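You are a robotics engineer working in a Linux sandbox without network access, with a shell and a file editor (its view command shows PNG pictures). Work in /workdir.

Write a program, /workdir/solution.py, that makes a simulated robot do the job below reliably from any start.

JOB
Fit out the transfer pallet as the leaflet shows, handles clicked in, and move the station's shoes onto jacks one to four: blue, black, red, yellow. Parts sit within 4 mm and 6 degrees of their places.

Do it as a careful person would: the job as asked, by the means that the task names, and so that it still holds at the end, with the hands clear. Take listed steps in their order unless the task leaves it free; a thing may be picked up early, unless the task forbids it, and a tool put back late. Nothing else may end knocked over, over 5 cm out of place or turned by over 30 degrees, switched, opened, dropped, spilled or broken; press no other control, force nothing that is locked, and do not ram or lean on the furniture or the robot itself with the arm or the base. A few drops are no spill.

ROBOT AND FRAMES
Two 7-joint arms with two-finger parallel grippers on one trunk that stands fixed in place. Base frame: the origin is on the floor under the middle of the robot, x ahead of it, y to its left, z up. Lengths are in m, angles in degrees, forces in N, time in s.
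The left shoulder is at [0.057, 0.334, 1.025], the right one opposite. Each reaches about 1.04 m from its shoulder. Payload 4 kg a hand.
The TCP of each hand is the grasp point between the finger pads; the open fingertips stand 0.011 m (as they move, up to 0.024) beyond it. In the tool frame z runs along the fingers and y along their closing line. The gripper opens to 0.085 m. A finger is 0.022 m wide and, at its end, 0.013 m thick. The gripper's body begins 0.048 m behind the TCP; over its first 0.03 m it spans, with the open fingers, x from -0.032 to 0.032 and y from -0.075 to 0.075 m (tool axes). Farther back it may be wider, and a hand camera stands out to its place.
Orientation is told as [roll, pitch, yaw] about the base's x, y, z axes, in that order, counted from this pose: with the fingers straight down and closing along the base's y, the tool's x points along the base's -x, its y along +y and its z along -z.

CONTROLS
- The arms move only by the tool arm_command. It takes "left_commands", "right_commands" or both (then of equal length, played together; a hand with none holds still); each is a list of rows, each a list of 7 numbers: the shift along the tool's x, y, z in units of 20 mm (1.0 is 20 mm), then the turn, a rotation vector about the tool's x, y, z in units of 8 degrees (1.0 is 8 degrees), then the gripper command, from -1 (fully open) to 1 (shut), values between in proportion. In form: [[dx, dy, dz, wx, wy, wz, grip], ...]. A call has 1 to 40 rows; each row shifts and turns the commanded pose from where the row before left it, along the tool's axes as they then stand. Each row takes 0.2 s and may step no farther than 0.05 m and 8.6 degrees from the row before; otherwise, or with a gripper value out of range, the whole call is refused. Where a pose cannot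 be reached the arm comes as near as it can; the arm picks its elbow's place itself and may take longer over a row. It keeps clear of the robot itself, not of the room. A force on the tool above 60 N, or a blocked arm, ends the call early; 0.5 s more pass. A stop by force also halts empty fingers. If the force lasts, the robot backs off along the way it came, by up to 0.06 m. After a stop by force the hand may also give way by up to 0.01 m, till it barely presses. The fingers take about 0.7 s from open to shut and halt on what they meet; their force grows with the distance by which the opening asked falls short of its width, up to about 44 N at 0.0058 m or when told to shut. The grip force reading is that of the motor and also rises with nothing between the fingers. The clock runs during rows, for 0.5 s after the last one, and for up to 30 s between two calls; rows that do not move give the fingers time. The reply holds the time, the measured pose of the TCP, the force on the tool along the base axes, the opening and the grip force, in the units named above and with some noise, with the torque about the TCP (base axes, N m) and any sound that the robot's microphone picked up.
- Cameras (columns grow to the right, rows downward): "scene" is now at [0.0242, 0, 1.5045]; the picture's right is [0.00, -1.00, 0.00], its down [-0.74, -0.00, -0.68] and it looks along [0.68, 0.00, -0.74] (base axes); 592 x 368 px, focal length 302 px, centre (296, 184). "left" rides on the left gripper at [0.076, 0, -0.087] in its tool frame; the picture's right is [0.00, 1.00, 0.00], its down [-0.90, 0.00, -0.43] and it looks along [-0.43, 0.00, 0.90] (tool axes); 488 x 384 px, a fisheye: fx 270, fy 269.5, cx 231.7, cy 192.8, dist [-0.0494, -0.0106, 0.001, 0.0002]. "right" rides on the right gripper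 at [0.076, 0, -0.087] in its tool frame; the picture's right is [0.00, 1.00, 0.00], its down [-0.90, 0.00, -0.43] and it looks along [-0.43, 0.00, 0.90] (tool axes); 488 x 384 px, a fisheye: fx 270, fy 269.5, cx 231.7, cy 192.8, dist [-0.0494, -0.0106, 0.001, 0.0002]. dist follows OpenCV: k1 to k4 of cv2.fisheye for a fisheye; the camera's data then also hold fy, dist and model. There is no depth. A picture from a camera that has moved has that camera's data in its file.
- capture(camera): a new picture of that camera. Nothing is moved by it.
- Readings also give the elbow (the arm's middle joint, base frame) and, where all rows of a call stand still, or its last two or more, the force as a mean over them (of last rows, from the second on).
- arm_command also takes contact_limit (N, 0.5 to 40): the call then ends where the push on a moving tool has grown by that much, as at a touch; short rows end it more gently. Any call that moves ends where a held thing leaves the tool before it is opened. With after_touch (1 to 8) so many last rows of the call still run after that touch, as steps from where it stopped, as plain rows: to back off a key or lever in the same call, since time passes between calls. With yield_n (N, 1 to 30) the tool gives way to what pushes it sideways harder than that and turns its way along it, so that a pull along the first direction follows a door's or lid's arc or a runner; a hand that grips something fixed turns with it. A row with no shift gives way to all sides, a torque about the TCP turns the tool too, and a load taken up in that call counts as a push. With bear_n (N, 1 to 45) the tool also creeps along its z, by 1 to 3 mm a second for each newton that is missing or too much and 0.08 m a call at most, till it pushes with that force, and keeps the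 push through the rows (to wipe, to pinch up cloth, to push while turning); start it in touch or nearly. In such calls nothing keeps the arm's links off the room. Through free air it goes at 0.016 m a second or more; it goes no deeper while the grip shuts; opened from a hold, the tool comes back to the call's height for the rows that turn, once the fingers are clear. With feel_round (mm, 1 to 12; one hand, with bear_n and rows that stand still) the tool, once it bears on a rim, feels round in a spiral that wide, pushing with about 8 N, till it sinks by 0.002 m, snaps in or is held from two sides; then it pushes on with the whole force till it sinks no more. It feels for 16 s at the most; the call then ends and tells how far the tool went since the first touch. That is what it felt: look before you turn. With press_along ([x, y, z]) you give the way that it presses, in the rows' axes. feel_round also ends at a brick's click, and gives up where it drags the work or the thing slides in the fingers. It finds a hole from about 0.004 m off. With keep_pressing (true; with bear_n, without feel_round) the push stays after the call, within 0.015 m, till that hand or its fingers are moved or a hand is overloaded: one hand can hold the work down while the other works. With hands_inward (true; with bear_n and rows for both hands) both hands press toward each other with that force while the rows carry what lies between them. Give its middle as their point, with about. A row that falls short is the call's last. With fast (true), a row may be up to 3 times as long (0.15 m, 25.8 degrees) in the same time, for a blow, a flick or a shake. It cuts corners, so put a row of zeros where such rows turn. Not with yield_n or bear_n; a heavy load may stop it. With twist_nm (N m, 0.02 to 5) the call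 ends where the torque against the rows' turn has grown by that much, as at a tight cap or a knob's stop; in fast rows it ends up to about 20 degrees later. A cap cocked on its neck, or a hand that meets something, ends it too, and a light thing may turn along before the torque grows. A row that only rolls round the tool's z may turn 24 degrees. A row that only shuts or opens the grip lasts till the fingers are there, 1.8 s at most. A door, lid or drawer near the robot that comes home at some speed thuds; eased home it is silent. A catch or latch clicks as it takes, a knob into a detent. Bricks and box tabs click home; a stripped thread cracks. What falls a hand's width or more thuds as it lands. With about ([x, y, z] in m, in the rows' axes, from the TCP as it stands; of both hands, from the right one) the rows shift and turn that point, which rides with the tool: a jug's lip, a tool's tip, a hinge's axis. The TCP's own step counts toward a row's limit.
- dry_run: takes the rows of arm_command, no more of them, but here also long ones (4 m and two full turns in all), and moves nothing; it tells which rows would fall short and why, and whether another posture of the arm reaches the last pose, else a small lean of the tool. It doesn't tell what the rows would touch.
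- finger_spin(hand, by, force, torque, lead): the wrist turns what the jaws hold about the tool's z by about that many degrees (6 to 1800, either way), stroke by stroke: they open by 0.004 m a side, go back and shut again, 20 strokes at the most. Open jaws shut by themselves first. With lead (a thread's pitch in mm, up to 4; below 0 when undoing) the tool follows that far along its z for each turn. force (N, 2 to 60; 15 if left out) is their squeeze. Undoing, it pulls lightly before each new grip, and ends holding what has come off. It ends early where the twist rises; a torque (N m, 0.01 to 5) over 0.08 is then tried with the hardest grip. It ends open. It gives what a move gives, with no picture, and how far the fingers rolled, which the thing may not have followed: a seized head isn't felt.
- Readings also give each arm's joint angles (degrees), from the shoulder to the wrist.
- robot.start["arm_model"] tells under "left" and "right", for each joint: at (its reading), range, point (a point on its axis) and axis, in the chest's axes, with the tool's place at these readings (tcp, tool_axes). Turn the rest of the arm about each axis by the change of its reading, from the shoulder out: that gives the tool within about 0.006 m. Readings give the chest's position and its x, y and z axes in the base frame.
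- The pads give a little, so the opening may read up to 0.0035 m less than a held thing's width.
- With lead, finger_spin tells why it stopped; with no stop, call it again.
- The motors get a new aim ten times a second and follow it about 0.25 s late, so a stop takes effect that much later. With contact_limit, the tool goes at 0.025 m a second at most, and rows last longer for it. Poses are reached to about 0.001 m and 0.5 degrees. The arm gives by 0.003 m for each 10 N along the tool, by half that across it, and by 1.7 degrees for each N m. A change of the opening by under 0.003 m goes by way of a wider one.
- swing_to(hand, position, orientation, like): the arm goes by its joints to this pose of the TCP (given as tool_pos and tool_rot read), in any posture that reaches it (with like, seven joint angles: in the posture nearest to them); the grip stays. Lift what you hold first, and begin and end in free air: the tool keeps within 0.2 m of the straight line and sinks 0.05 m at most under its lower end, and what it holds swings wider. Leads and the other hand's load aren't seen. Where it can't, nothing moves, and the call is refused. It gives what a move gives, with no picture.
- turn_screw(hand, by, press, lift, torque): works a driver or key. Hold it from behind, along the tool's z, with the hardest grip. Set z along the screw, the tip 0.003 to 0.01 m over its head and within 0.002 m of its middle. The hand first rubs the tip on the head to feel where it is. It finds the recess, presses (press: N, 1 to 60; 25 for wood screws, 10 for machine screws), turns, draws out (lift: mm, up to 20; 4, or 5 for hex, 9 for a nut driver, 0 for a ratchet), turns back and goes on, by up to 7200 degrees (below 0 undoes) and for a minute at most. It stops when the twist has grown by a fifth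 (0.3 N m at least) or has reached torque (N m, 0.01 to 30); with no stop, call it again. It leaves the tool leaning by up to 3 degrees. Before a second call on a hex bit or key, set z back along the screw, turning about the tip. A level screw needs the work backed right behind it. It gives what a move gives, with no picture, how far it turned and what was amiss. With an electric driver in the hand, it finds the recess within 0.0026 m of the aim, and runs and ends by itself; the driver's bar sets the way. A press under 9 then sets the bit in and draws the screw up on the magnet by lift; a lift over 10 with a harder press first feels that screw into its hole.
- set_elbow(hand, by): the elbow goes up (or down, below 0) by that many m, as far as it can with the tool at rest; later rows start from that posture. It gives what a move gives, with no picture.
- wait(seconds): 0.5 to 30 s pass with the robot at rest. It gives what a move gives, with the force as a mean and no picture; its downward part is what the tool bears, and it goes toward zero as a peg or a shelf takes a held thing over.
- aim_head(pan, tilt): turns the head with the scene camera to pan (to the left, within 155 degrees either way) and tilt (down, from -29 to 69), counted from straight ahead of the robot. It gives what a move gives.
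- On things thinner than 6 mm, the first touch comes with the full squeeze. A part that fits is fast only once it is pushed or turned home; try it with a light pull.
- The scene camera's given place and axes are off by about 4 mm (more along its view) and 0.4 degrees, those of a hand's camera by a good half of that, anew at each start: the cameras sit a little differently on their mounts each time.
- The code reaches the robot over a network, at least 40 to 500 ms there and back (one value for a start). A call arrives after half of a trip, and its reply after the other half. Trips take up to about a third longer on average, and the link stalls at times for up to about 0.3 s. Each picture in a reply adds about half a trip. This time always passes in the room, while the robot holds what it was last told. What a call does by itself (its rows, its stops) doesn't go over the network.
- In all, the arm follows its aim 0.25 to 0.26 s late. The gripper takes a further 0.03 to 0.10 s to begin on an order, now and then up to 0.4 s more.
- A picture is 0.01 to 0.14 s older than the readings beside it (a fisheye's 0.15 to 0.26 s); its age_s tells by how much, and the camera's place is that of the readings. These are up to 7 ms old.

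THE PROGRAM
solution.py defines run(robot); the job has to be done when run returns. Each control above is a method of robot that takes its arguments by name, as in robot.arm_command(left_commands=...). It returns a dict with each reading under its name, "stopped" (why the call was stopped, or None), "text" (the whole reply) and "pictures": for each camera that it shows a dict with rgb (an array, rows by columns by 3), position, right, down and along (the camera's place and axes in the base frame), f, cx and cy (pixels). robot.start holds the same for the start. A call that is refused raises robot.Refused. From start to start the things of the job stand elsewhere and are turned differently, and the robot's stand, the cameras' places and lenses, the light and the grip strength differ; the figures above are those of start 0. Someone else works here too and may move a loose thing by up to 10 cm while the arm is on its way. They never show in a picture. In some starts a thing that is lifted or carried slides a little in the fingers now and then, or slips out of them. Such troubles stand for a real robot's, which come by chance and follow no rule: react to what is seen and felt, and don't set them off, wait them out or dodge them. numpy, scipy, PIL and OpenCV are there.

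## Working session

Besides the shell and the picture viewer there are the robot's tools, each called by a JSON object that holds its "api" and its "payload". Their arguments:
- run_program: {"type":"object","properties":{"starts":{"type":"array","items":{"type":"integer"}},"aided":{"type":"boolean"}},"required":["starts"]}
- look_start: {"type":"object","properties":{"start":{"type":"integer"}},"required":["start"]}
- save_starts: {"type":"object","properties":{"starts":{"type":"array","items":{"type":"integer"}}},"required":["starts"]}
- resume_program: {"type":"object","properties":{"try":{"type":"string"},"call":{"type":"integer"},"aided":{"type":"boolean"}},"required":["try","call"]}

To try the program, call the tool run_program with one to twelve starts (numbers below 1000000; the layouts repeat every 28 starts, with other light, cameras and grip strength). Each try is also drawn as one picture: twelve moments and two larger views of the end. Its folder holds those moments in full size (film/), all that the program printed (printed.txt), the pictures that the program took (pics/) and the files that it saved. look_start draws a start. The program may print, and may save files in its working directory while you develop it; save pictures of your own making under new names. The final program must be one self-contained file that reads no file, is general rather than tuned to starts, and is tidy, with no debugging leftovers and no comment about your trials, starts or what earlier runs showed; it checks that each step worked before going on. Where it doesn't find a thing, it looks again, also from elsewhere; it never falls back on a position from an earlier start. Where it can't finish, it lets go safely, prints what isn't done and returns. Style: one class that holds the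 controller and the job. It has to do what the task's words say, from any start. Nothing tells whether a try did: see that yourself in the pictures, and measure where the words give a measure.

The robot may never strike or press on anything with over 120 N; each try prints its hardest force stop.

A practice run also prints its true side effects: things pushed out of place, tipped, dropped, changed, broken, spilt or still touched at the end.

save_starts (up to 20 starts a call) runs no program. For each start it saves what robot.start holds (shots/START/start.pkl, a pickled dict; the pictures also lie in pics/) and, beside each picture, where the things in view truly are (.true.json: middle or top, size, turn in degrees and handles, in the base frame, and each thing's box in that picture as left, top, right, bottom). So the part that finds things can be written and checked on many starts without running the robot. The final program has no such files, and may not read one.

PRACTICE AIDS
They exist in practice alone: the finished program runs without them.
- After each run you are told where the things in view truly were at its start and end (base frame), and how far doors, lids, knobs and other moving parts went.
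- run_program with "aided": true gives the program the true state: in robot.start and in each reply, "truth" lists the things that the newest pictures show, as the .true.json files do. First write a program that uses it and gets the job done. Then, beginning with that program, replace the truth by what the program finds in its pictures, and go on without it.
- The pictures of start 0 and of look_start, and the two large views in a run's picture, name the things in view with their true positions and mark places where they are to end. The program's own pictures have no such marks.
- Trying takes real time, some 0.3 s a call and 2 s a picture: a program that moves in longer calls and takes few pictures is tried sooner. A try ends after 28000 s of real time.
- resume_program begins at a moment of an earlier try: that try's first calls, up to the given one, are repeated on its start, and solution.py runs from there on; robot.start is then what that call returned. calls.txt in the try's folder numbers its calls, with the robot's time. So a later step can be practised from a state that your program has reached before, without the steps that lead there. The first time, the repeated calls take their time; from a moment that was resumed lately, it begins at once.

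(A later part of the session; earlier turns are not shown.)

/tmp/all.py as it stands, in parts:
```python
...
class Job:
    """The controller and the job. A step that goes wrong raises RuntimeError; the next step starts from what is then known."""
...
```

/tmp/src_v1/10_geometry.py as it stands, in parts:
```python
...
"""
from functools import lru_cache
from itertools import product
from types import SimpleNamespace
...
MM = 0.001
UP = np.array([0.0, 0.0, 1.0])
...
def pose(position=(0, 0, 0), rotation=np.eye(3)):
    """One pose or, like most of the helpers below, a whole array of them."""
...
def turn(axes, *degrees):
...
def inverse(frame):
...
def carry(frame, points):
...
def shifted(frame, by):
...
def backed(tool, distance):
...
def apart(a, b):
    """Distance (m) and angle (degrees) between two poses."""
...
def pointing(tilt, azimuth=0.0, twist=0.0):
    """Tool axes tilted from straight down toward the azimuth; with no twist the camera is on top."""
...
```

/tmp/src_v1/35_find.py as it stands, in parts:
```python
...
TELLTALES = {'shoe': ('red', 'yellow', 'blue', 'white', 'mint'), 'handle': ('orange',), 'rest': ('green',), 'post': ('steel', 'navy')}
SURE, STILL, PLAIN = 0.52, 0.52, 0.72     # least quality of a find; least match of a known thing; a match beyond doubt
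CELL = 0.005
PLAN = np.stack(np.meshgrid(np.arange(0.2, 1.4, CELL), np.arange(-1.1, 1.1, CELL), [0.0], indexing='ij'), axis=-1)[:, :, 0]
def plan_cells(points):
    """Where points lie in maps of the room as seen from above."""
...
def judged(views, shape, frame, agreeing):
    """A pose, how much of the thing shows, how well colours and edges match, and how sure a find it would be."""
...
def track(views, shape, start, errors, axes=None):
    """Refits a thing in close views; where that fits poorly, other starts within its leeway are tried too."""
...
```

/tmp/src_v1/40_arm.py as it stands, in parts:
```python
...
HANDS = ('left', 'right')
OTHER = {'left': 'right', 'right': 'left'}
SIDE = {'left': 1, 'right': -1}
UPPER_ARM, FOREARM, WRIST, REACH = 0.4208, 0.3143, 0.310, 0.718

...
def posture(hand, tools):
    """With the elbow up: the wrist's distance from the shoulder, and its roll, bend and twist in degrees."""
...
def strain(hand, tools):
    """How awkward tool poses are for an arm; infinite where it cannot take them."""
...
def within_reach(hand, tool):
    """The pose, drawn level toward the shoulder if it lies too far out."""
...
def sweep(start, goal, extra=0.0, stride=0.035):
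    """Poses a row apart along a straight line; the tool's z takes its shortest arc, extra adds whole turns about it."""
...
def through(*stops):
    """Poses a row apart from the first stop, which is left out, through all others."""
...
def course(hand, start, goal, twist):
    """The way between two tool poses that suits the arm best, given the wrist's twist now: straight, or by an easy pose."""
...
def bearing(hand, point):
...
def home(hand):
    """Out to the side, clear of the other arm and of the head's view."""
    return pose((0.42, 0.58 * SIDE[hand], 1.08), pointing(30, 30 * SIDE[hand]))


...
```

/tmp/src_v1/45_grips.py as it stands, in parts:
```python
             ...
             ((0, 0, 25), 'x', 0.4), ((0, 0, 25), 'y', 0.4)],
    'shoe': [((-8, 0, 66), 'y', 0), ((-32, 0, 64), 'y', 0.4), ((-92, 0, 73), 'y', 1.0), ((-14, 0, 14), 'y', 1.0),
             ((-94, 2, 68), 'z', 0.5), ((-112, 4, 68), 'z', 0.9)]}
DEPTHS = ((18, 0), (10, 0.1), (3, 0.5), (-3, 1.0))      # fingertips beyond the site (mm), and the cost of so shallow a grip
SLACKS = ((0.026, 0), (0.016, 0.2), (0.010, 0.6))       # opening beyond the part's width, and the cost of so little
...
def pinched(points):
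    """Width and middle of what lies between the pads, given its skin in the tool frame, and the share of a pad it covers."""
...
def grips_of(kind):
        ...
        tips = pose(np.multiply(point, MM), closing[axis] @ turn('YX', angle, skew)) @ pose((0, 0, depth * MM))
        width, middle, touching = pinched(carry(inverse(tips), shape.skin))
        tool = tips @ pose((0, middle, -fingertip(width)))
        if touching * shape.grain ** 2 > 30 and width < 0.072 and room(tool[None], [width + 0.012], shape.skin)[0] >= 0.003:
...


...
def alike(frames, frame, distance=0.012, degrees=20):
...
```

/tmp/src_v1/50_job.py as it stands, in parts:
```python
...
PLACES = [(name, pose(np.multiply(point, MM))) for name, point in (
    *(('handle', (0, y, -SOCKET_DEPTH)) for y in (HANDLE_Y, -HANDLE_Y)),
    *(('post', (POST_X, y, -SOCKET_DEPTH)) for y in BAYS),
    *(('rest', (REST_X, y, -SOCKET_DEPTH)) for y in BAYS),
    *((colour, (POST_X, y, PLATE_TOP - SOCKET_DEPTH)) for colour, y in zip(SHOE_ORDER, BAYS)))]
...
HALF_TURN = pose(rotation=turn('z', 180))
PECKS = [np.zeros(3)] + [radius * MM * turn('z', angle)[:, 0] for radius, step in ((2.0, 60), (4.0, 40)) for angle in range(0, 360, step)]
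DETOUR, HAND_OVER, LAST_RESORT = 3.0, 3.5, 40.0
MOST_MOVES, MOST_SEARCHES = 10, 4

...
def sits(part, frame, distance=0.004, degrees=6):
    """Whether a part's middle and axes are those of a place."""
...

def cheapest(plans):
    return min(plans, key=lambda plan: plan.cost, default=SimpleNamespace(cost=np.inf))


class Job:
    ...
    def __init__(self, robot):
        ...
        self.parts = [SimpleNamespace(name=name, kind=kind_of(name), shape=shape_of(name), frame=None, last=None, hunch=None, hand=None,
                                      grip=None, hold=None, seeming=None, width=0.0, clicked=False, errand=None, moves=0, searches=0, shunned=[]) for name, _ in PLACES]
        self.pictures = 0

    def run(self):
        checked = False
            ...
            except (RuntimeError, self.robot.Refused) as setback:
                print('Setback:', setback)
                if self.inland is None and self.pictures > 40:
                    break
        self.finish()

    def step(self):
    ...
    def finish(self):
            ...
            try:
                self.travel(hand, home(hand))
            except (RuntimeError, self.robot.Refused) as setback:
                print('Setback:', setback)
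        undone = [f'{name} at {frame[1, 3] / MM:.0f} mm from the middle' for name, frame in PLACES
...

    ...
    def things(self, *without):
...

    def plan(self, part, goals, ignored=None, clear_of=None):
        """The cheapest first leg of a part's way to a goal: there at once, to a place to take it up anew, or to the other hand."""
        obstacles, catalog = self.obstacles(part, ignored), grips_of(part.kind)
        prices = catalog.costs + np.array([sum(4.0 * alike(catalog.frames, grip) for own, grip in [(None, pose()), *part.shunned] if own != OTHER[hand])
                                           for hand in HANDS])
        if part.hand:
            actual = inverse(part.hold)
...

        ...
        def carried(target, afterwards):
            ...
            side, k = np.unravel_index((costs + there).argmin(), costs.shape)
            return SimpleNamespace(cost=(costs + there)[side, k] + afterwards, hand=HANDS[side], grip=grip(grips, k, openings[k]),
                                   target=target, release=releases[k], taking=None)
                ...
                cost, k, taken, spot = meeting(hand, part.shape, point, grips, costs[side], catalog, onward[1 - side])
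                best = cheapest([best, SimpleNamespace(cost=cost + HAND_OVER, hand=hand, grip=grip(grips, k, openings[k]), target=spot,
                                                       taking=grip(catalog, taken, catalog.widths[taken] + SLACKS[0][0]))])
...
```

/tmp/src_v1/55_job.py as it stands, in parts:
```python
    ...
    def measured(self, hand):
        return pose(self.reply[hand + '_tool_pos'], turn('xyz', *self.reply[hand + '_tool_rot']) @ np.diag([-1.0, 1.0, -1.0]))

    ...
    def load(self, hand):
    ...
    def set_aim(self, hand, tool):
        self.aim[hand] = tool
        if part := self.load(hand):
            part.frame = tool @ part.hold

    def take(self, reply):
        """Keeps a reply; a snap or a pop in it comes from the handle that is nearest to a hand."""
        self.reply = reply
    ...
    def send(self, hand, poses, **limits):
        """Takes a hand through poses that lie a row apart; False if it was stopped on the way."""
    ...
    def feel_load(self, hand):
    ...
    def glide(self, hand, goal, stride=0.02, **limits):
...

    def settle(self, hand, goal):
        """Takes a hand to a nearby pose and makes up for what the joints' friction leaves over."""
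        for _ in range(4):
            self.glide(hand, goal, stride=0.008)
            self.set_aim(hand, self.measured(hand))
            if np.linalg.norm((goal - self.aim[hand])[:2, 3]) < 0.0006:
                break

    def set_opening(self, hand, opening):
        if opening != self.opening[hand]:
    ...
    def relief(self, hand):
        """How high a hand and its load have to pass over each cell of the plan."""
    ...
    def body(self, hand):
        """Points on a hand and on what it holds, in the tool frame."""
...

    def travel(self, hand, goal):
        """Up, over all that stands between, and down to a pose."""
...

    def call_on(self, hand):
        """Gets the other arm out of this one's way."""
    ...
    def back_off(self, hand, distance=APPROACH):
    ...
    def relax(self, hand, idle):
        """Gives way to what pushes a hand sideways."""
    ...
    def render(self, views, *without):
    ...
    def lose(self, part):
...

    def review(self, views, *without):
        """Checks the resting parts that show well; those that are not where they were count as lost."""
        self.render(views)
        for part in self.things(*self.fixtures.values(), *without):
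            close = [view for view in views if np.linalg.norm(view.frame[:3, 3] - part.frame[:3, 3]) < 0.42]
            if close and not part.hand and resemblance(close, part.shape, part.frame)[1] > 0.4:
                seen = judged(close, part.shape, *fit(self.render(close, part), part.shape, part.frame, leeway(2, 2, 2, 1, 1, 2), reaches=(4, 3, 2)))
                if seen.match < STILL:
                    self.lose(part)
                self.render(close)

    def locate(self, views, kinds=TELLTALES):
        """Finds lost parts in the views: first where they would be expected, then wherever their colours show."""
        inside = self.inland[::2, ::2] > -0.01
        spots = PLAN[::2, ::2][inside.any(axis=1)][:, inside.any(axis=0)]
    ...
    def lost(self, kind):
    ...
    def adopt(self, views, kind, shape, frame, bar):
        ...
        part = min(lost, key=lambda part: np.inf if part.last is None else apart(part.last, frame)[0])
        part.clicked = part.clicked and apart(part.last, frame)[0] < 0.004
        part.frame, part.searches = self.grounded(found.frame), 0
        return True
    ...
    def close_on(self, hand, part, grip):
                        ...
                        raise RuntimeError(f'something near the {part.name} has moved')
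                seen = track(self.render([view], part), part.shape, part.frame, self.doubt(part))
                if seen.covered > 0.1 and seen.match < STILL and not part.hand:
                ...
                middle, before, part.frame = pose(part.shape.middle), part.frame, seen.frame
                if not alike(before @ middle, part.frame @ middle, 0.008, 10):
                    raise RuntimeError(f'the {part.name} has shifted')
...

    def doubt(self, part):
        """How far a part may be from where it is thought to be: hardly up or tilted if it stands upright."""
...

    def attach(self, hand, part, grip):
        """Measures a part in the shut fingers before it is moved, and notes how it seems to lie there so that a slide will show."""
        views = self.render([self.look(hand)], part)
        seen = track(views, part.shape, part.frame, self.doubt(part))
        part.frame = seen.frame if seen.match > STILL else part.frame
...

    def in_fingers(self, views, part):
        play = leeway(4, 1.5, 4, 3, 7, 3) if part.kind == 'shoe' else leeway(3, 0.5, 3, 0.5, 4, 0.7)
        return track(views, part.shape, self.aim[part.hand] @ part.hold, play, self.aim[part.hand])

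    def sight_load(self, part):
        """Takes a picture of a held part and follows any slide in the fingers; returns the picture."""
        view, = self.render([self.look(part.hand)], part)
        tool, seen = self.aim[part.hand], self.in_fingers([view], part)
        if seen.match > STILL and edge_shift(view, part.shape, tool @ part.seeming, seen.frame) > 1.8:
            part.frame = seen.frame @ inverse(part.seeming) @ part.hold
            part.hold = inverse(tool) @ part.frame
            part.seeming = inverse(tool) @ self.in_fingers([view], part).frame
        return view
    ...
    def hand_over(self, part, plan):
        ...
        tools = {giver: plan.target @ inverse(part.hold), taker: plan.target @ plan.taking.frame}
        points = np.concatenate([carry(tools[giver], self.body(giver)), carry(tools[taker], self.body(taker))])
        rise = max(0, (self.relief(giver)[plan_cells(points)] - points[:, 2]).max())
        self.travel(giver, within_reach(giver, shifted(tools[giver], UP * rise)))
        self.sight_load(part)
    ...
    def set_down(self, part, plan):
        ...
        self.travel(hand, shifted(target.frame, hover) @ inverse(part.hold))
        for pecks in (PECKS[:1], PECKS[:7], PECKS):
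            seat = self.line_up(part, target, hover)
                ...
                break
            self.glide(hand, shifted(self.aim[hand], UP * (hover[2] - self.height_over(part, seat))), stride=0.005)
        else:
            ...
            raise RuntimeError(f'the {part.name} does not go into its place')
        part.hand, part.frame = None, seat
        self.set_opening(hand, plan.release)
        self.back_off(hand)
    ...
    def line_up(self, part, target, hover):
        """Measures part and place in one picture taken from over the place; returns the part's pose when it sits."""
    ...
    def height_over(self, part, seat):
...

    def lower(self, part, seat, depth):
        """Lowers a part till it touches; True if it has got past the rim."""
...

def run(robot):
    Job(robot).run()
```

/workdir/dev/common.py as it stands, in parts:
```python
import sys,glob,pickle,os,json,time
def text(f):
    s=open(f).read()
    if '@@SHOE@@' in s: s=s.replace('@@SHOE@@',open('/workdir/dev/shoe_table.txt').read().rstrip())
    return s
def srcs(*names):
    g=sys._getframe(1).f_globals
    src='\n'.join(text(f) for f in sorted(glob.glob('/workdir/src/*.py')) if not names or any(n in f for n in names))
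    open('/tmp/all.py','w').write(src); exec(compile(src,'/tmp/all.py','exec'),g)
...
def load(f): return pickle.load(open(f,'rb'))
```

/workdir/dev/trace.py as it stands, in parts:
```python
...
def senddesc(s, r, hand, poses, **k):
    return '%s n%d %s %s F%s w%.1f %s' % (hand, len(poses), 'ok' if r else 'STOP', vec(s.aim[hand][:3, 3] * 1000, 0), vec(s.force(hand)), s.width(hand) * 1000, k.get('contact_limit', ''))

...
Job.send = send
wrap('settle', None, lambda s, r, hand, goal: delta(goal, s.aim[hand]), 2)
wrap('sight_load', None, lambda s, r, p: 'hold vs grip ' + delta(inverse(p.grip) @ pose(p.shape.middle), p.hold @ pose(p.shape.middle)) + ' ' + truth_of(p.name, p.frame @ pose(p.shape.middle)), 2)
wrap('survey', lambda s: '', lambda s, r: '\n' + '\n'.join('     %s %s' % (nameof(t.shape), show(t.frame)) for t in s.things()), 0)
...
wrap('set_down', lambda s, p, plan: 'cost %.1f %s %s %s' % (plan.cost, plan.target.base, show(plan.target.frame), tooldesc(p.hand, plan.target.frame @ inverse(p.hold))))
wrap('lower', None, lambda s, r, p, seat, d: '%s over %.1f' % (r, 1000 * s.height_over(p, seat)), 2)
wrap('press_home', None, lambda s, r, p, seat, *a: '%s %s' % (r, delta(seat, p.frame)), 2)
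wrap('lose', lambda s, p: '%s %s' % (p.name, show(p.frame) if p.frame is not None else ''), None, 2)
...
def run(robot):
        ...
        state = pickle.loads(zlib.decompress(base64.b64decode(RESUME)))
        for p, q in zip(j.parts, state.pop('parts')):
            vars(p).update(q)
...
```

View /workdir/start0/pics/000_scene.png

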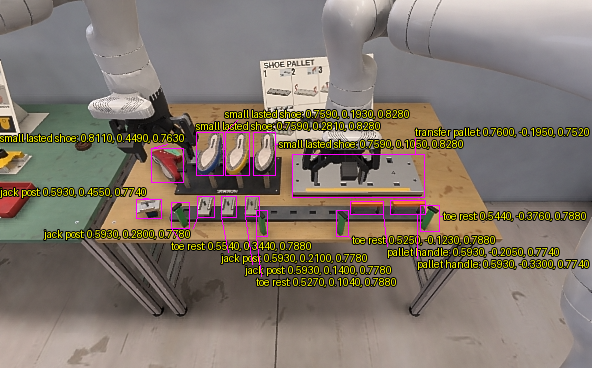

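```bash
cd /workdir; (OMP_NUM_THREADS=1 OPENBLAS_NUM_THREADS=1 nohup python3 -u dev/t16.py 1 2 3 8 11 14 > /tmp/t16.out 2>&1 &) ; sleep 5; python3 - <<'E'
def sub(f,a,b):
    s=open(f).read(); assert s.count(a)==1,(f,a,s.count(a)); open(f,'w').write(s.replace(a,b))
A,G,J,K='src/40_arm.py','src/45_grips.py','src/50_job.py','src/55_job.py'
sub(A,"pose((0.42, 0.58 * SIDE[hand], 1.08), pointing(30, 30 * SIDE[hand]))","pose((0.5, 0.62 * SIDE[hand], 1.02), pointing(20, 30 * SIDE[hand]))")
sub(G,"""((-14, 0, 14), 'y', 1.0),
             ((-94, 2, 68), 'z', 0.5), ((-112, 4, 68), 'z', 0.9)]}""","""((-14, 0, 14), 'y', 1.0),
             ((-96, 2, 68), 'z', 2.0)]}""")
sub(G,"""        width, middle, touching = pinched(carry(inverse(tips), shape.skin))
""","""        if kind == 'shoe' and axis == 'z' and abs(tips[0, 2]) > 0.72:       # taken end on, its tapering toe squeezes out
            continue
        width, middle, touching = pinched(carry(inverse(tips), shape.skin))
""")
# run loop
sub(J,"""                                      grip=None, hold=None, seeming=None, width=0.0, clicked=False, errand=None, moves=0, searches=0, shunned=[]) for name, _ in PLACES]
        self.pictures = 0
""","""                                      grip=None, hold=None, seeming=None, width=0.0, clicked=False, errand=None,
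                                      moves=0, searches=0, alarms=0, shunned=[]) for name, _ in PLACES]
        self.pictures, self.setbacks, self.chance = 0, 0, np.random.default_rng(0)
""")
sub(J,"""                print('Setback:', setback)
                if self.inland is None and self.pictures > 40:
                    break
""","""                print('Setback:', setback)
                self.setbacks += 1
                if self.setbacks > (3 if self.inland is None else MOST_SETBACKS):
                    break
""")
sub(J,"MOST_MOVES, MOST_SEARCHES = 10, 4","MOST_MOVES, MOST_SEARCHES, MOST_SETBACKS = 14, 4, 30")
sub(J,"""            try:
                self.travel(hand, home(hand))
""","""            try:
                if part := self.load(hand):
                    self.abandon(part)
                self.travel(hand, home(hand))
""")
sub(J,"""PECKS = [np.zeros(3)] + [radius * MM * turn('z', angle)[:, 0] for radius, step in ((2.0, 60), (4.0, 40)) for angle in range(0, 360, step)]
""","")
sub(J,"""        prices = catalog.costs + np.array([sum(4.0 * alike(catalog.frames, grip) for own, grip in [(None, pose()), *part.shunned] if own != OTHER[hand])
                                           for hand in HANDS])
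""","""        prices = catalog.costs + self.whim((2, len(catalog.costs)))
        for hand, frame in part.shunned:
            prices[HANDS.index(hand)] += 4 * alike(catalog.frames, frame)
""")
sub(J,"cost=(costs + there)[side, k] + afterwards,","cost=(costs + there)[side, k] + afterwards + self.whim(),")
sub(J,"cost=cost + HAND_OVER, hand","cost=cost + HAND_OVER + self.whim(), hand")
sub(J,"""    def plan(self, part, goals""","""    def whim(self, size=None):
        \"\"\"Random costs that grow with the setbacks since the last success, so that what fails is not simply repeated.\"\"\"
        return self.chance.uniform(0, np.clip(1.5 * (self.setbacks - 1), 0, 6), size)

    def plan(self, part, goals""")
# moving
s=open(K).read()
a=s.index("    def settle(self, hand, goal):"); b=s.index("    def set_opening")
s=s[:a]+s[b:]
a=s.index("    def travel(self, hand, goal):"); b=s.index("    def call_on")
s=s[:a]+'''    def headroom(self, hand, tools):
        """By how much each tool pose has to be raised to pass over all that is under the hand and its load."""
        points = carry(tools, self.body(hand))
        return (self.relief(hand)[plan_cells(points)] - points[..., 2]).max(axis=-1).clip(0)

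    def travel(self, hand, goal):
        """Up, over all that stands between, and down to a pose."""
        for attempt in range(3):
            if alike(self.aim[hand], goal, 0.004, 2):
                return
            joints = self.reply[hand + '_joint angles']
            if attempt or joints[1] < 0 or abs(joints[2]) > 75 and not self.load(hand):
                self.unwind(hand)
            path = np.r_[self.aim[hand][None], course(hand, self.aim[hand], goal, SIDE[hand] * self.reply[hand + '_joint angles'][6])]
            needed = maximum_filter(path[:, 2, 3] + self.headroom(hand, path), 3, mode='nearest')
            path[:, 2, 3] = np.minimum(np.maximum.accumulate(needed), np.maximum.accumulate(needed[::-1])[::-1])
            self.send(hand, through(self.aim[hand], *(within_reach(hand, tool) for tool in path), goal))
        if not alike(self.aim[hand], goal, 0.008, 4):
            raise RuntimeError(f'the {hand} hand did not get where it was sent')

    def unwind(self, hand):
        """Lifts a hand clear and brings its arm back to the posture with the elbow up."""
        self.glide(hand, within_reach(hand, shifted(self.aim[hand], UP * self.headroom(hand, shifted(self.aim[hand], -UP * 0.06)))))
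        tool = self.aim[hand]
        _, roll, bend, twist = posture(hand, tool)
        like = [-SIDE[hand] * bearing(hand, backed(tool, WRIST)[:3, 3]), 35, 0, 80, SIDE[hand] * roll, bend, SIDE[hand] * twist]
        try:
            self.take(self.robot.swing_to(hand=hand, position=tool[:3, 3].tolist(), like=np.array(like).tolist(),
                                          orientation=Rotation.from_matrix(tool[:3, :3] @ FINGERS_DOWN).as_euler('xyz', degrees=True).tolist()))
        except self.robot.Refused:
            self.take(self.robot.set_elbow(hand=hand, by=0.3))
        self.set_aim(hand, self.measured(hand))
        self.feel_load(hand)

'''+s[b:]
s=s.replace("@ np.diag([-1.0, 1.0, -1.0]))","@ FINGERS_DOWN)")
a=s.index("    def review(self, views, *without):"); b=s.index("    def locate")
s=s[:a]+'''    def review(self, views, *without):
        """Checks the resting parts that show well; those that are not where they were count as lost."""
        self.render(views)
        for part in self.things(*self.fixtures.values(), *without):
            close = [view for view in views if np.linalg.norm(view.frame[:3, 3] - part.frame[:3, 3]) < 0.42]
            if close and not part.hand and resemblance(close, part.shape, part.frame)[1] > 0.4:
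                seen = judged(close, part.shape, *fit(self.render(close, part), part.shape, part.frame, leeway(2, 2, 2, 1.5, 1.5, 2), reaches=(5, 3, 2)))
                if missing(part, seen):
                    self.lose(part)
                elif len(close) > 2 and seen.match > PLAIN and not sits(part, seen.frame, 0.0035, 5):
                    part.frame = seen.frame
                self.render(close)

'''+s[b:]
s=s.replace("""        part.clicked = part.clicked and apart(part.last, frame)[0] < 0.004
""","""        unmoved = part.last is not None and apart(part.last, frame)[0] < 0.004
        part.clicked, part.alarms = part.clicked and unmoved, (part.alarms + 1) * unmoved
""")
a=s.index("                seen = track(self.render([view], part), part.shape, part.frame, self.doubt(part))"); b=s.index("                if not alike(before @ middle")
s=s[:a]+'''                seen = track(self.render([view], part), part.shape, part.frame, self.doubt(part, 2.5 if arrived else 7))
                if seen.covered > 0.1 and missing(part, seen, STILL - 0.15 * arrived):
                    if not part.hand:
                        self.lose(part)
                    raise RuntimeError(f'the {part.name} is not where it was')
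                middle, before, part.frame = pose(part.shape.middle), part.frame, seen.frame
'''+s[b:]
a=s.index("    def doubt(self, part):"); b=s.index("    def attach")
s=s[:a]+'''    def doubt(self, part, sideways):
        """How far a part may be from where it is thought to be: neither higher nor tilted if it stands upright."""
        leaning = 0.01 if part.frame[2, 2] > 0.9999 and not part.hand else 2
        return leeway(sideways, sideways, leaning, leaning, leaning, sideways)

'''+s[b:]
s=s.replace("seen = track(views, part.shape, part.frame, self.doubt(part))","seen = track(views, part.shape, part.frame, self.doubt(part, 2.5))")
a=s.index("    def in_fingers"); b=s.index("    def sight_load")
s=s[:a]+'''    def in_fingers(self, views, part):
        """Where a held part seems to be: it can shift between the pads and turn about their closing line."""
        play = leeway(4, 1.5, 4, 3, 7, 3) if part.kind == 'shoe' else leeway(3, 0.5, 3, 0.5, 4, 0.7)
        tool = self.aim[part.hand]
        pads = backed(tool, 0.01 - fingertip(part.width))
        seen = track(views, part.shape, tool @ part.hold, play, pads)
        if seen.match < STILL + 0.1:
            far = track(views, part.shape, tool @ part.hold, play * (2.5, 1, 2.5, 1, 4, 1), pads)
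            seen = far if far.match > seen.match + 0.08 else seen
        return seen

'''+s[b:]
s=s.replace("seen.frame) > 1.8:","seen.frame) > 3.5:")
s=s.replace("""        points = np.concatenate([carry(tools[giver], self.body(giver)), carry(tools[taker], self.body(taker))])
        rise = max(0, (self.relief(giver)[plan_cells(points)] - points[:, 2]).max())
""","""        points = np.concatenate([carry(tools[giver], self.body(giver)), carry(tools[taker], self.body(taker))])
        rise = max(0, (self.relief(giver)[plan_cells(points)] - points[:, 2]).max())
""")
a=s.index("        for pecks in (PECKS[:1]"); b=s.index("            self.glide(hand, shifted(self.aim[hand], UP * (hover[2]")
s=s[:a]+'''        for _ in range(4):
            seat = self.line_up(part, target, hover)
            if self.insert(part, seat, target):
                break
'''+s[b:]
s=s.replace("""        part.hand, part.frame = None, seat
""","""        part.hand, part.frame, part.alarms = None, seat, 0
        self.setbacks *= target.base != 'pallet'
""")
a=s.index("    def lower(self, part"); b=s.index("def run(robot)")
s=s[:a]+'''    def sink(self, part, seat, force):
        """Lowers a part toward its seat, and a little beyond, till it pushes with a force."""
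        hand = part.hand
        self.glide(hand, shifted(self.aim[hand], -UP * (self.height_over(part, seat) + (force + 4) * MM)), stride=0.0015, contact_limit=force)

    def insert(self, part, seat, target):
        """Lowers a part till it touches, feels for the hole if that is the rim, and presses a handle till it snaps in."""
        hand, tool = part.hand, seat @ inverse(part.hold)
        self.glide(hand, shifted(tool, UP * (target.depth + 0.006)), stride=0.004)
        self.set_aim(hand, self.measured(hand))
        idle = self.force(hand)
        poses = np.r_[sweep(self.aim[hand], shifted(tool, UP * (target.depth + 0.003)), stride=0.0015),
                      sweep(shifted(tool, UP * (target.depth + 0.003)), shifted(tool, -UP * 0.008), stride=0.0015)]
        self.send(hand, poses, contact_limit=4 if target.depth else 2.5)
        if target.depth and self.height_over(part, seat) > 0.0035:
            self.send(hand, self.aim[hand][None], bear_n=10, feel_round=5, press_along=(-UP @ self.aim[hand][:3, :3]).tolist())
            self.set_aim(hand, self.measured(hand))
        if not 0.004 > self.height_over(part, seat) > -0.004:
            self.sight_load(part)
        if part.kind != 'handle' or not target.base:
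            return self.height_over(part, seat) < 0.005
        for force in (9, 14, 22):
            if not part.clicked and self.height_over(part, seat) < 0.009:
                self.relax(hand, idle)
                self.sink(part, seat, force)
        return part.clicked

    def abandon(self, part):
        """Lowers a part that has nowhere to go, as it is held, onto a free spot of the bench nearby and lets go."""
        hand = part.hand
        lowest = carry(self.aim[hand], self.body(hand))[:, 2].min()
        spots = PLAN[::4, ::4][self.inland[::4, ::4] > 0.06] - carry(part.frame, part.shape.middle) * (1, 1, 0)
        tools = shifted(self.aim[hand], spots + UP * (self.bench + 0.03 - lowest))
        tool = tools[(20 * self.headroom(hand, tools) + np.linalg.norm(spots, axis=1) + strain(hand, tools).clip(0, 9)).argmin()]
        with suppress(RuntimeError):
            self.travel(hand, shifted(tool, UP * self.headroom(hand, tool)))
            self.glide(hand, shifted(self.aim[hand], UP * (tool[2, 3] - 0.04 - self.aim[hand][2, 3])), stride=0.004, contact_limit=3)
        self.lose(part)
        self.set_opening(hand, min(part.width + SLACKS[0][0], WIDEST))
        self.back_off(hand)


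'''+s[b:]
open(K,'w').write(s)
sub('src/10_geometry.py',"from functools import lru_cache\n","from contextlib import suppress\nfrom functools import lru_cache\n")
sub(A,"UPPER_ARM, FOREARM","FINGERS_DOWN = np.diag([-1.0, 1.0, -1.0])       # the tool's axes when its orientation reads zero\nUPPER_ARM, FOREARM")
sub(J,"def cheapest(plans):","""def missing(part, seen, bar=STILL):
    \"\"\"Whether a part matches too poorly to be there; each false alarm about it lowers the bar.\"\"\"
    return seen.match < bar - 0.1 * part.alarms


def cheapest(plans):""")
sub('src/35_find.py',"SURE, STILL, PLAIN = 0.52, 0.52, 0.72","SURE, STILL, PLAIN = 0.52, 0.46, 0.72")
T='dev/trace.py'
sub(T,"wrap('settle', None, lambda s, r, hand, goal: delta(goal, s.aim[hand]), 2)\n","wrap('unwind', lambda s, hand: '%s %s' % (hand, s.reply[hand + '_joint angles']), lambda s, r, hand: s.reply[hand + '_joint angles'], 2)\n")
sub(T,"wrap('lower', None, lambda s, r, p, seat, d: '%s over %.1f' % (r, 1000 * s.height_over(p, seat)), 2)\n","")
sub(T,"wrap('press_home',","wrap('insert',")
sub(T,"'%s n%d %s %s F%s w%.1f %s' % (hand, len(poses), 'ok' if r else 'STOP', vec(s.aim[hand][:3, 3] * 1000, 0),","'%s n%d %s %s F%s w%.1f %s' % (hand, len(poses), 'ok' if r else 'STOP', vec(s.measured(hand)[:3, 3] * 1000, 1),")
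sub(T,"        for p, q in zip(j.parts, state.pop('parts')):","        for p, q in zip(j.parts, state.pop('parts')):")
E
grep -n "STILL" src/*.py | cut -c1-170; python3 dev/build.py trace resume=runs/013_start2/state0164.z; cat /tmp/t16.out
```

```text
src/35_find.py:5:SURE, STILL, PLAIN = 0.52, 0.46, 0.72     # least quality of a find; least match of a known thing; a match beyond doubt
src/50_job.py:32:def missing(part, seen, bar=STILL):
src/55_job.py:203:        if seen.match > STILL:
src/55_job.py:208:        return seen.match > STILL or seen.covered < 0.15
src/55_job.py:340:                if seen.covered > 0.1 and missing(part, seen, STILL - 0.15 * arrived):
src/55_job.py:371:        part.frame = seen.frame if seen.match > STILL else part.frame
src/55_job.py:381:        if seen.match < STILL + 0.1:
src/55_job.py:390:        if seen.match > STILL and edge_shift(view, part.shape, tool @ part.seeming, seen.frame) > 3.5:
```

```bash
cd /workdir; cat > dev/x2.py <<'E'

insert1 = Job.insert
RNG = np.random.default_rng(5)


def insert(s, part, seat, target):
    global VERBOSE
    VERBOSE = True
    off = 3 * MM * turn('z', RNG.uniform(0, 360))[:, 0] * bool(target.depth)
    log('    offset', vec(off * 1000))
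    r = insert1(s, part, shifted(seat, off), target)
    VERBOSE = False
    s.sight_load(part)
    return r


Job.insert = insert
E
python3 dev/build.py trace x2 resume=runs/013_start2/state0164.z; cat /tmp/t16.out
```

```text
1 pallet q 0.45 [ 760.43 -245.24  763.07] 15.536215782165527
```

{"api": "resume_program", "payload": {"try": "013_start2", "call": 164, "aided": true}}

```text
start 2: the program ran to its end; ended at 1073 s after 400 calls; force stops 0; side effects: none; picture: runs/015_start2/film.png
truly, at the start (base frame, m): jack post middle [0.658, 0.333, 0.774], turned 153.0 degrees; toe rest middle [0.633, -0.122, 0.788], turned -29.0 degrees; jack post middle [0.569, 0.284, 0.774], turned 162.0 degrees; toe rest middle [0.523, -0.345, 0.788], turned -69.0 degrees; jack post middle [0.55, 0.117, 0.774], turned -141.0 degrees; toe rest middle [0.633, -0.288, 0.788], turned 166.0 degrees; jack post middle [0.552, -0.102, 0.774], turned 162.0 degrees; toe rest middle [0.548, -0.392, 0.788], turned 60.0 degrees; small lasted shoe middle [0.749, 0.283, 0.771], turned -64.0 degrees; small lasted shoe middle [0.759, 0.131, 0.828], turned 180.0 degrees; small lasted shoe middle [0.759, 0.043, 0.828], turned 180.0 degrees; small lasted shoe middle [0.759, -0.045, 0.828], turned 180.0 degrees; pallet handle middle [0.593, -0.355, 0.774], turned 0.0 degrees; pallet handle middle [0.593, -0.48, 0.774], turned 0.0 degrees; transfer pallet middle [0.76, -0.345, 0.752], turned -90.0 degrees
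truly, at the end (base frame, m): toe rest middle [0.703, -0.213, 0.798], turned -90.0 degrees; jack post middle [0.818, -0.301, 0.784], turned 91.0 degrees; toe rest middle [0.702, -0.389, 0.798], turned -90.0 degrees; jack post middle [0.818, -0.389, 0.784], turned 90.0 degrees; toe rest middle [0.702, -0.301, 0.798], turned -90.0 degrees; jack post middle [0.818, -0.477, 0.784], turned 90.0 degrees; toe rest middle [0.702, -0.477, 0.798], turned 90.0 degrees; small lasted shoe middle [0.639, 0.219, 0.771], turned -80.0 degrees; small lasted shoe middle [0.759, -0.213, 0.841], turned -179.0 degrees; small lasted shoe middle [0.759, 0.043, 0.828], turned 180.0 degrees; small lasted shoe middle [0.759, -0.298, 0.841], turned 179.0 degrees; pallet handle middle [0.76, -0.148, 0.781], turned -90.0 degrees; pallet handle middle [0.76, -0.542, 0.781], turned 90.0 degrees; scrap tray middle [0.645, 0.8, 0.755], turned -90.0 degrees; transfer pallet middle [0.76, -0.345, 0.752], turned -90.0 degrees; leaflet middle [1.014, -0.171, 0.873], turned -98.0 degrees
Setback: -1.1271088865458165 is not a number from -1 to 1
Setback: -1.1271088865458165 is not a number from -1 to 1
Setback: -1.1271088865458165 is not a number from -1 to 1
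Setback: -1.1271088865458165 is not a number from -1 to 1
Setback: -1.1271088865458165 is not a number from -1 to 1
Setback: -1.1271088865458165 is not a number from -1 to 1
Setback: -1.1271088865458165 is not a number from -1 to 1
Setback: -1.1271088865458165 is not a number from -1 to 1
Setback: -1.1271088865458165 is not a number from -1 to 1
Setback: -1.1271088865458165 is not a number from -1 to 1
Setback: -1.1271088865458165 is not a number from -1 to 1
Setback: -1.1271088865458165 is not a number from -1 to 1
Setback: -1.1271088865458165 is not a number from -1 to 1
Setback: -1.1271088865458165 is not a number from -1 to 1
Setback: -1.1271088865458165 is not a number from -1 to 1
Setback: -1.1271088865458165 is not a number from -1 to 1
Setback: -1.1271088865458165 is not a number from -1 to 1
Setback: -1.1271088865458165 is not a number from -1 to 1
Setback: -1.1271088865458165 is not a number from -1 to 1
Setback: -1.1271088865458165 is not a number from -1 to 1
Setback: -1.1271088865458165 is not a number from -1 to 1
Setback: -1.1271088865458165 is not a number from -1 to 1
Setback: -1.1271088865458165 is not a number from -1 to 1
Setback: -1.1271088865458165 is not a number from -1 to 1
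Setback: -1.1271088865458165 is not a number from -1 to 1
Setback: -1.1271088865458165 is not a number from -1 to 1
Setback: -1.1271088865458165 is not a number from -1 to 1
Setback: -1.1271088865458165 is not a number from -1 to 1
Setback: -1.1271088865458165 is not a number from -1 to 1
Setback: -1.1271088865458165 is not a number from -1 to 1
Setback: -1.1271088865458165 is not a number from -1 to 1
Setback: -1.1271088865458165 is not a number from -1 to 1
Not done: red at -44 mm from the middle; yellow at -132 mm from the middle
```

```bash
cd /workdir; grep -E "^#|SETBACK|hand_over|set_down|abandon|insert|unwind|went since|lose|out of" runs/015_start2/log.txt | cut -c1-150 | head -90; cat /tmp/t16.out
```

```text
#165 t324 fetch post [550 117 739][129 0 0] cost 0.6 right at [5 0 30] z [0.3 0 -1] y [0 -1 0] w 35 o 60 tilt 15 az 129 str 0.4
    #165 t324 unwind left [87.8, 83.5, 77.0, 77.8, -50.5, 20.9, -34.3]
    #167 unwind -> [56.6, 51.0, 2.0, 75.0, 80.1, 45.8, -112.9] (11s)
    #168 t353 unwind right [19.1, -5.6, 52.8, 111.1, 3.1, 42.2, 3.1]
    #170 unwind -> [-45.5, -1.9, -7.6, 109.9, -6.0, 42.2, 11.3] 
#185 t380 deliver post
  #185 t380 set_down cost 0.2 pallet [818 -388 750][0 0 0] tilt 15 az 1 str 0.2
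      #191 arm_command ! the right tool went since the first touch: [0.0006, 0.0004, -0.0119] / stopped in row 1 (right hand): it sank and bears again
    #191 insert -> True [-0.3 2.2 -0.3][0.2 0.1 -0.4] (7s)
#197 t402 fetch post [552 -101 739][72 0 0] cost 0.8 right at [3 0 37] z [0.3 0 -1] y [0 -1 0] w 35 o 60 tilt 15 az 72 str 0.2
#211 t429 deliver post
  #211 t429 set_down cost 0.6 pallet [817 -477 750][0 0 0] tilt 15 az -0 str 0.4
      #217 arm_command ! the right tool went since the first touch: [-0.0018, 0.0049, -0.0137] / stopped in row 1 (right hand): it sank and bears agai
    #217 insert -> True [-1.5 0.9 0.5][-2 0.1 0] (11s)
#223 t454 fetch post [569 285 739][72 0 0] cost 6.3 left at [0 -5 27] z [0 -0.3 -1] y [-1 0 0] w 67 o 85 tilt 15 az -18 str 0.7
#239 t486 deliver post
  #239 t486 set_down cost 4.9 None [640 -120 739][90 0 0] tilt 15 az 0 str 0.2
    #244 insert -> True [1.9 -1.9 -1.4][0.1 -0.1 -0.1] 
#250 t507 fetch post [640 -120 739][90 0 0] cost 0.9 right at [3 0 37] z [0.3 0 -1] y [0 -1 0] w 35 o 60 tilt 15 az 90 str 0.3
#266 t539 deliver post
  #266 t539 set_down cost 0.2 pallet [818 -300 749][0 0 0] tilt 15 az 1 str 0.1
      #272 arm_command ! the right tool went since the first touch: [-0.0009, -0.0047, -0.0139] / stopped in row 1 (right hand): it sank and bears aga
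    #272 insert -> True [-0.3 -3.8 0.4][0.7 0.1 0.3] (11s)
#278 t561 fetch post [658 333 739][-117 0 0] cost 7.5 left at [2 0 50] z [-0.5 0 -0.9] y [0 1 0] w 35 o 52 tilt 30 az 63 str 0.5
#294 t588 deliver post
  #294 t588 set_down cost 5.2 None [640 -200 739][90 0 0] tilt 30 az -90 str 0.5
    #299 insert -> True [1 -1.6 0.1][-0.4 -0.2 0.1] 
#305 t609 fetch post [640 -200 739][90 0 0] cost 0.9 right at [3 0 37] z [0.3 0 -1] y [0 -1 0] w 35 o 60 tilt 15 az 90 str 0.4
#321 t637 deliver post
  #321 t637 set_down cost 0.5 pallet [818 -213 749][0 0 0] tilt 15 az 0 str 0.3
    #326 insert -> True [2.4 -0.3 -0.7][-0.1 -0.2 -0.3] (5s)
#332 t655 fetch rest [630 260 739][45 0 0] cost 1.2 right at [9 0 76] z [0.5 0 -0.9] y [0 -1 0] w 30 o 56 tilt 30 az 45 str 0.0
#347 t678 deliver rest
  #347 t678 set_down cost 0.8 pallet [702 -214 749][0 0 0] tilt 30 az -0 str 0.7
      #353 arm_command ! the right tool went since the first touch: [-0.0052, 0.0016, -0.0011]
    #355 insert -> False [-5.1 -0.8 12.1][-0.5 -0.4 0] (28s)
      #366 arm_command ! the right tool went since the first touch: [-0.0011, -0.0015, -0.0134] / stopped in row 1 (right hand): it sank and bears aga
    #366 insert -> True [-1.9 -1.4 -0.6][1.1 -0.5 -0.4] (8s)
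#372 t728 fetch rest [633 -288 739][-105 0 0] cost 0.3 right at [0 -5 67] z [0 -0.3 -1] y [1 0 0] w 12 o 40 tilt 15 az 165 str 0.0
#387 t748 deliver rest
  #387 t748 set_down cost 0.3 pallet [702 -301 749][0 0 0] tilt 15 az -91 str 0.2
      #393 arm_command ! the right tool went since the first touch: [-0.0014, -0.0043, -0.0138] / stopped in row 1 (right hand): it sank and bears aga
    #393 insert -> True [-2 -3.2 -0.8][1.1 0.8 -0.2] (13s)
#399 t771 fetch rest [523 -345 739][20 0 0] cost 0.4 right at [0 5 67] z [0 0.3 -1] y [-1 0 0] w 12 o 40 tilt 15 az 110 str 0.1
#413 t793 deliver rest
  #413 t793 set_down cost 0.3 pallet [701 -389 749][0 0 0] tilt 15 az 89 str 0.2
      #419 arm_command ! the right tool went since the first touch: [-0.0034, 0.0035, -0.0137] / stopped in row 1 (right hand): it sank and bears agai
    #419 insert -> True [-3.4 1.5 1.1][-1.7 0.4 0.1] (14s)
#425 t816 fetch rest [548 -393 739][-26 0 0] cost 0.3 right at [0 0 74] z [0 0 -1] y [0 -1 0] w 30 o 56 tilt 0 az -22 str 0.0
#440 t837 deliver rest
  #440 t837 set_down cost 0.0 pallet [702 -477 749][0 0 0] tilt 0 az 7 str 0.0
      #446 arm_command ! the right tool went since the first touch: [0.001, 0.0002, -0.0124] / stopped in row 1 (right hand): it sank and bears again,
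    #446 insert -> True [1.1 2.2 1.4][0.7 0 0.3] (5s)
#452 t853 fetch blue [818 129 784][0 0 0] cost 4.3 right at [-9 -1 68] z [0.5 0.2 -0.8] y [0.1 -1 -0.2] w 43 o 68 tilt 33 az 26 str 0.8
#467 t880 deliver blue
  #467 t880 set_down cost 0.1 pallet [818 -214 798][0 0 0] tilt 33 az 27 str 0.0
      #473 arm_command ! the right tool went since the first touch: [-0.0047, 0.0017, 0.0019]
    #473 insert -> True [-2.1 -0.1 1.2][-0.3 -1.1 1] (21s)
#479 t916 fetch black [818 -47 784][0 0 0] cost 0.4 right at [-3 -1 57] z [0.5 0 -0.9] y [0 -1 0] w 44 o 68 tilt 30 az 0 str 0.1
#494 t938 deliver black
  #494 t938 set_down cost 0.1 pallet [819 -301 798][0 0 0] tilt 25 az 7 str 0.0
      #500 arm_command ! the right tool went since the first touch: [0.0079, -0.0038, -0.0014]
    #500 insert -> True [8.4 -2.1 0.2][0.9 -0.1 -1.2] (31s)
#506 t974 fetch red [763 352 754][115 11 -81] cost 24.3 left at [-94 -1 65] z [-0.5 0.9 0] y [0 0 -1] w 42 o 52 tilt 42 az -76 str 0.3
#522 t1005 deliver red
  #522 t1005 hand_over cost 18.0 at [-95 3 73] z [1 0 0] y [0 -1 0] w 64 o 90
#528 t1026 deliver red
  #528 t1026 hand_over cost 16.8 at [-89 2 72] z [1 0 -0.3] y [0 1 0] w 66 o 92
#529 t1026 deliver red
  #529 t1026 hand_over cost 19.0 at [-95 3 74] z [1 0 -0.3] y [0 1 0] w 64 o 90
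#530 t1026 deliver red
  #530 t1026 hand_over cost 20.0 at [-95 3 74] z [1 0 -0.3] y [0 1 0] w 64 o 90
#531 t1026 deliver red
  #531 t1026 hand_over cost 20.7 at [-94 2 74] z [0.8 -0.2 -0.5] y [0.2 1 -0.1] w 64 o 90
#532 t1026 deliver red
  #532 t1026 hand_over cost 24.5 at [-89 2 73] z [1 0 0] y [0 -1 0] w 66 o 92
#533 t1026 deliver red
  #533 t1026 hand_over cost 20.5 at [-89 2 72] z [1 0 -0.3] y [0 1 0] w 66 o 92
#534 t1026 deliver red
  #534 t1026 hand_over cost 19.6 at [-89 2 72] z [1 0 -0.3] y [0 -1 0] w 66 o 92
#535 t1026 deliver red
  #535 t1026 hand_over cost 24.5 at [-95 3 74] z [1 0 -0.3] y [0 1 0] w 64 o 90
#536 t1026 deliver red
  #536 t1026 hand_over cost 21.2 at [-95 2 74] z [0.9 -0.2 -0.3] y [0.2 1 -0.1] w 65 o 91
#537 t1026 deliver red
  #537 t1026 hand_over cost 19.1 at [-95 3 74] z [1 0 -0.3] y [0 1 0] w 64 o 90
#538 t1026 deliver red
  #538 t1026 hand_over cost 24.7 at [-95 3 73] z [1 0 0] y [0 -1 0] w 64 o 90
#539 t1026 deliver red
  #539 t1026 hand_over cost 22.6 at [-95 3 74] z [1 0 -0.3] y [0 -1 0] w 64 o 90
1 pallet q 0.45 [ 760.43 -245.24  763.07] 15.536215782165527
   black   q 0.55 like 0.87 ag 0.52 cov 2.8 [ 0.49 -0.67 -0.03] [ 0. -0. -0.] 180.0 0 78s
   false shoe 22 mm q 0.49 like 0.82 ag 0.33 cov 1.7 [0.79 0.16 0.76]
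   false shoe 418 mm q 0.39 like 0.74 ag 0.19 cov 1.2 [ 1.05 -0.33  0.77]
('station', [-1.0, 430.0, -18.0], -0.4) ('rack', [-166.0, 194.0, -7.0], -0.1) ('leaflet', [172.0, 143.0, -24.0], 0.5)
   lost [] 125.0144956111908
2 pallet q 0.56 [ 760.08 -344.72  763.18] 9.896114349365234
   false shoe 364 mm q 0.41 like 0.77 ag 0.18 cov 1.4 [ 1.02 -0.39  0.77]
('station', [-2.0, 430.0, -17.0], -0.1) ('rack', [-167.0, 198.0, -7.0], 0.0) ('leaflet', [168.0, 187.0, -24.0], -8.0)
   lost [] 128.3253583908081
3 pallet q 0.52 [ 760.65 -245.18  763.86] 8.214190483093262
   black   q 0.57 like 0.91 ag 0.52 cov 2.6 [0.35 0.41 0.53] [-0.  0.  0.] 180.0 0 75s
   false shoe 14 mm q 0.50 like 0.78 ag 0.36 cov 2.7 [0.8  0.16 0.77]
   false shoe 44 mm q 0.45 like 0.85 ag 0.28 cov 1.7 [0.79 0.23 0.77]
   false post 473 mm q 0.55 like 0.99 ag 0.20 cov 1.0 [ 1.03 -0.16  0.75]
('station', [-2.0, 431.0, -17.0], -0.7) ('rack', [-167.0, 192.0, -8.0], -0.0) ('leaflet', [229.0, 144.0, -23.0], 10.3)
   lost [] 137.1845715045929
8 pallet q 0.51 [ 760.2  -245.52  762.99] 10.942443370819092
   post    q 0.70 like 0.97 ag 0.57 cov 3.8 [ 0.16  0.05 -2.1 ] [69. -0.  0.] 159.0 0 142s
   false shoe 407 mm q 0.36 like 0.74 ag 0.16 cov 1.2 [ 1.06 -0.31  0.77]
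   false post 513 mm q 0.53 like 0.88 ag 0.29 cov 1.8 [ 1.01 -0.32  0.75]
('station', [-1.0, 431.0, -17.0], -0.5) ('rack', [-166.0, 197.0, -7.0], -0.0) ('leaflet', [202.0, 136.0, -23.0], 0.3)
   lost [] 144.13607382774353
11 pallet q 0.43 [ 760.09 -245.17  762.71] 13.396907567977905
   black   q 0.56 like 0.89 ag 0.55 cov 3.1 [-0.    0.08 -1.34] [ 0. -0. -0.] 180.0 0 80s
   rest    q 0.69 like 0.87 ag 0.65 cov 3.2 [ 0.42 -0.21 -2.43] [-147.    0.   -0.] 123.0 0 121s
   rest    q 0.71 like 0.84 ag 0.70 cov 2.7 [-0.42 -1.08 -2.77] [144.   0.   0.] 53.0 0 121s
   post    q 0.72 like 0.95 ag 0.61 cov 3.6 [-0.19 -0.31 -2.09] [-71.  -0.  -0.] 18.0 0 136s
   false shoe 14 mm q 0.50 like 0.79 ag 0.36 cov 2.1 [0.81 0.16 0.77]
   false shoe 64 mm q 0.49 like 0.86 ag 0.32 cov 1.0 [0.85 0.1  0.76]
   false post 57 mm q 0.71 like 0.93 ag 0.65 cov 1.1 [0.51 0.02 0.79]
('station', [-2.0, 431.0, -17.0], 0.5) ('rack', [-167.0, 194.0, -6.0], 0.0) ('leaflet', [147.0, 327.0, -24.0], -15.7)
   lost [] 143.36320519447327
14 pallet q 0.58 [ 759.54 -245.25  762.28] 8.279851198196411
   false shoe 395 mm q 0.37 like 0.70 ag 0.17 cov 1.1 [ 1.09 -0.15  0.76]
   false post 528 mm q 0.54 like 0.98 ag 0.19 cov 1.8 [ 1.04 -0.25  0.75]
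('station', [-1.0, 430.0, -17.0], -0.4) ('rack', [-167.0, 198.0, -8.0], -0.0) ('leaflet', [234.0, 168.0, -24.0], 3.4)
   lost [] 123.65268635749817
```

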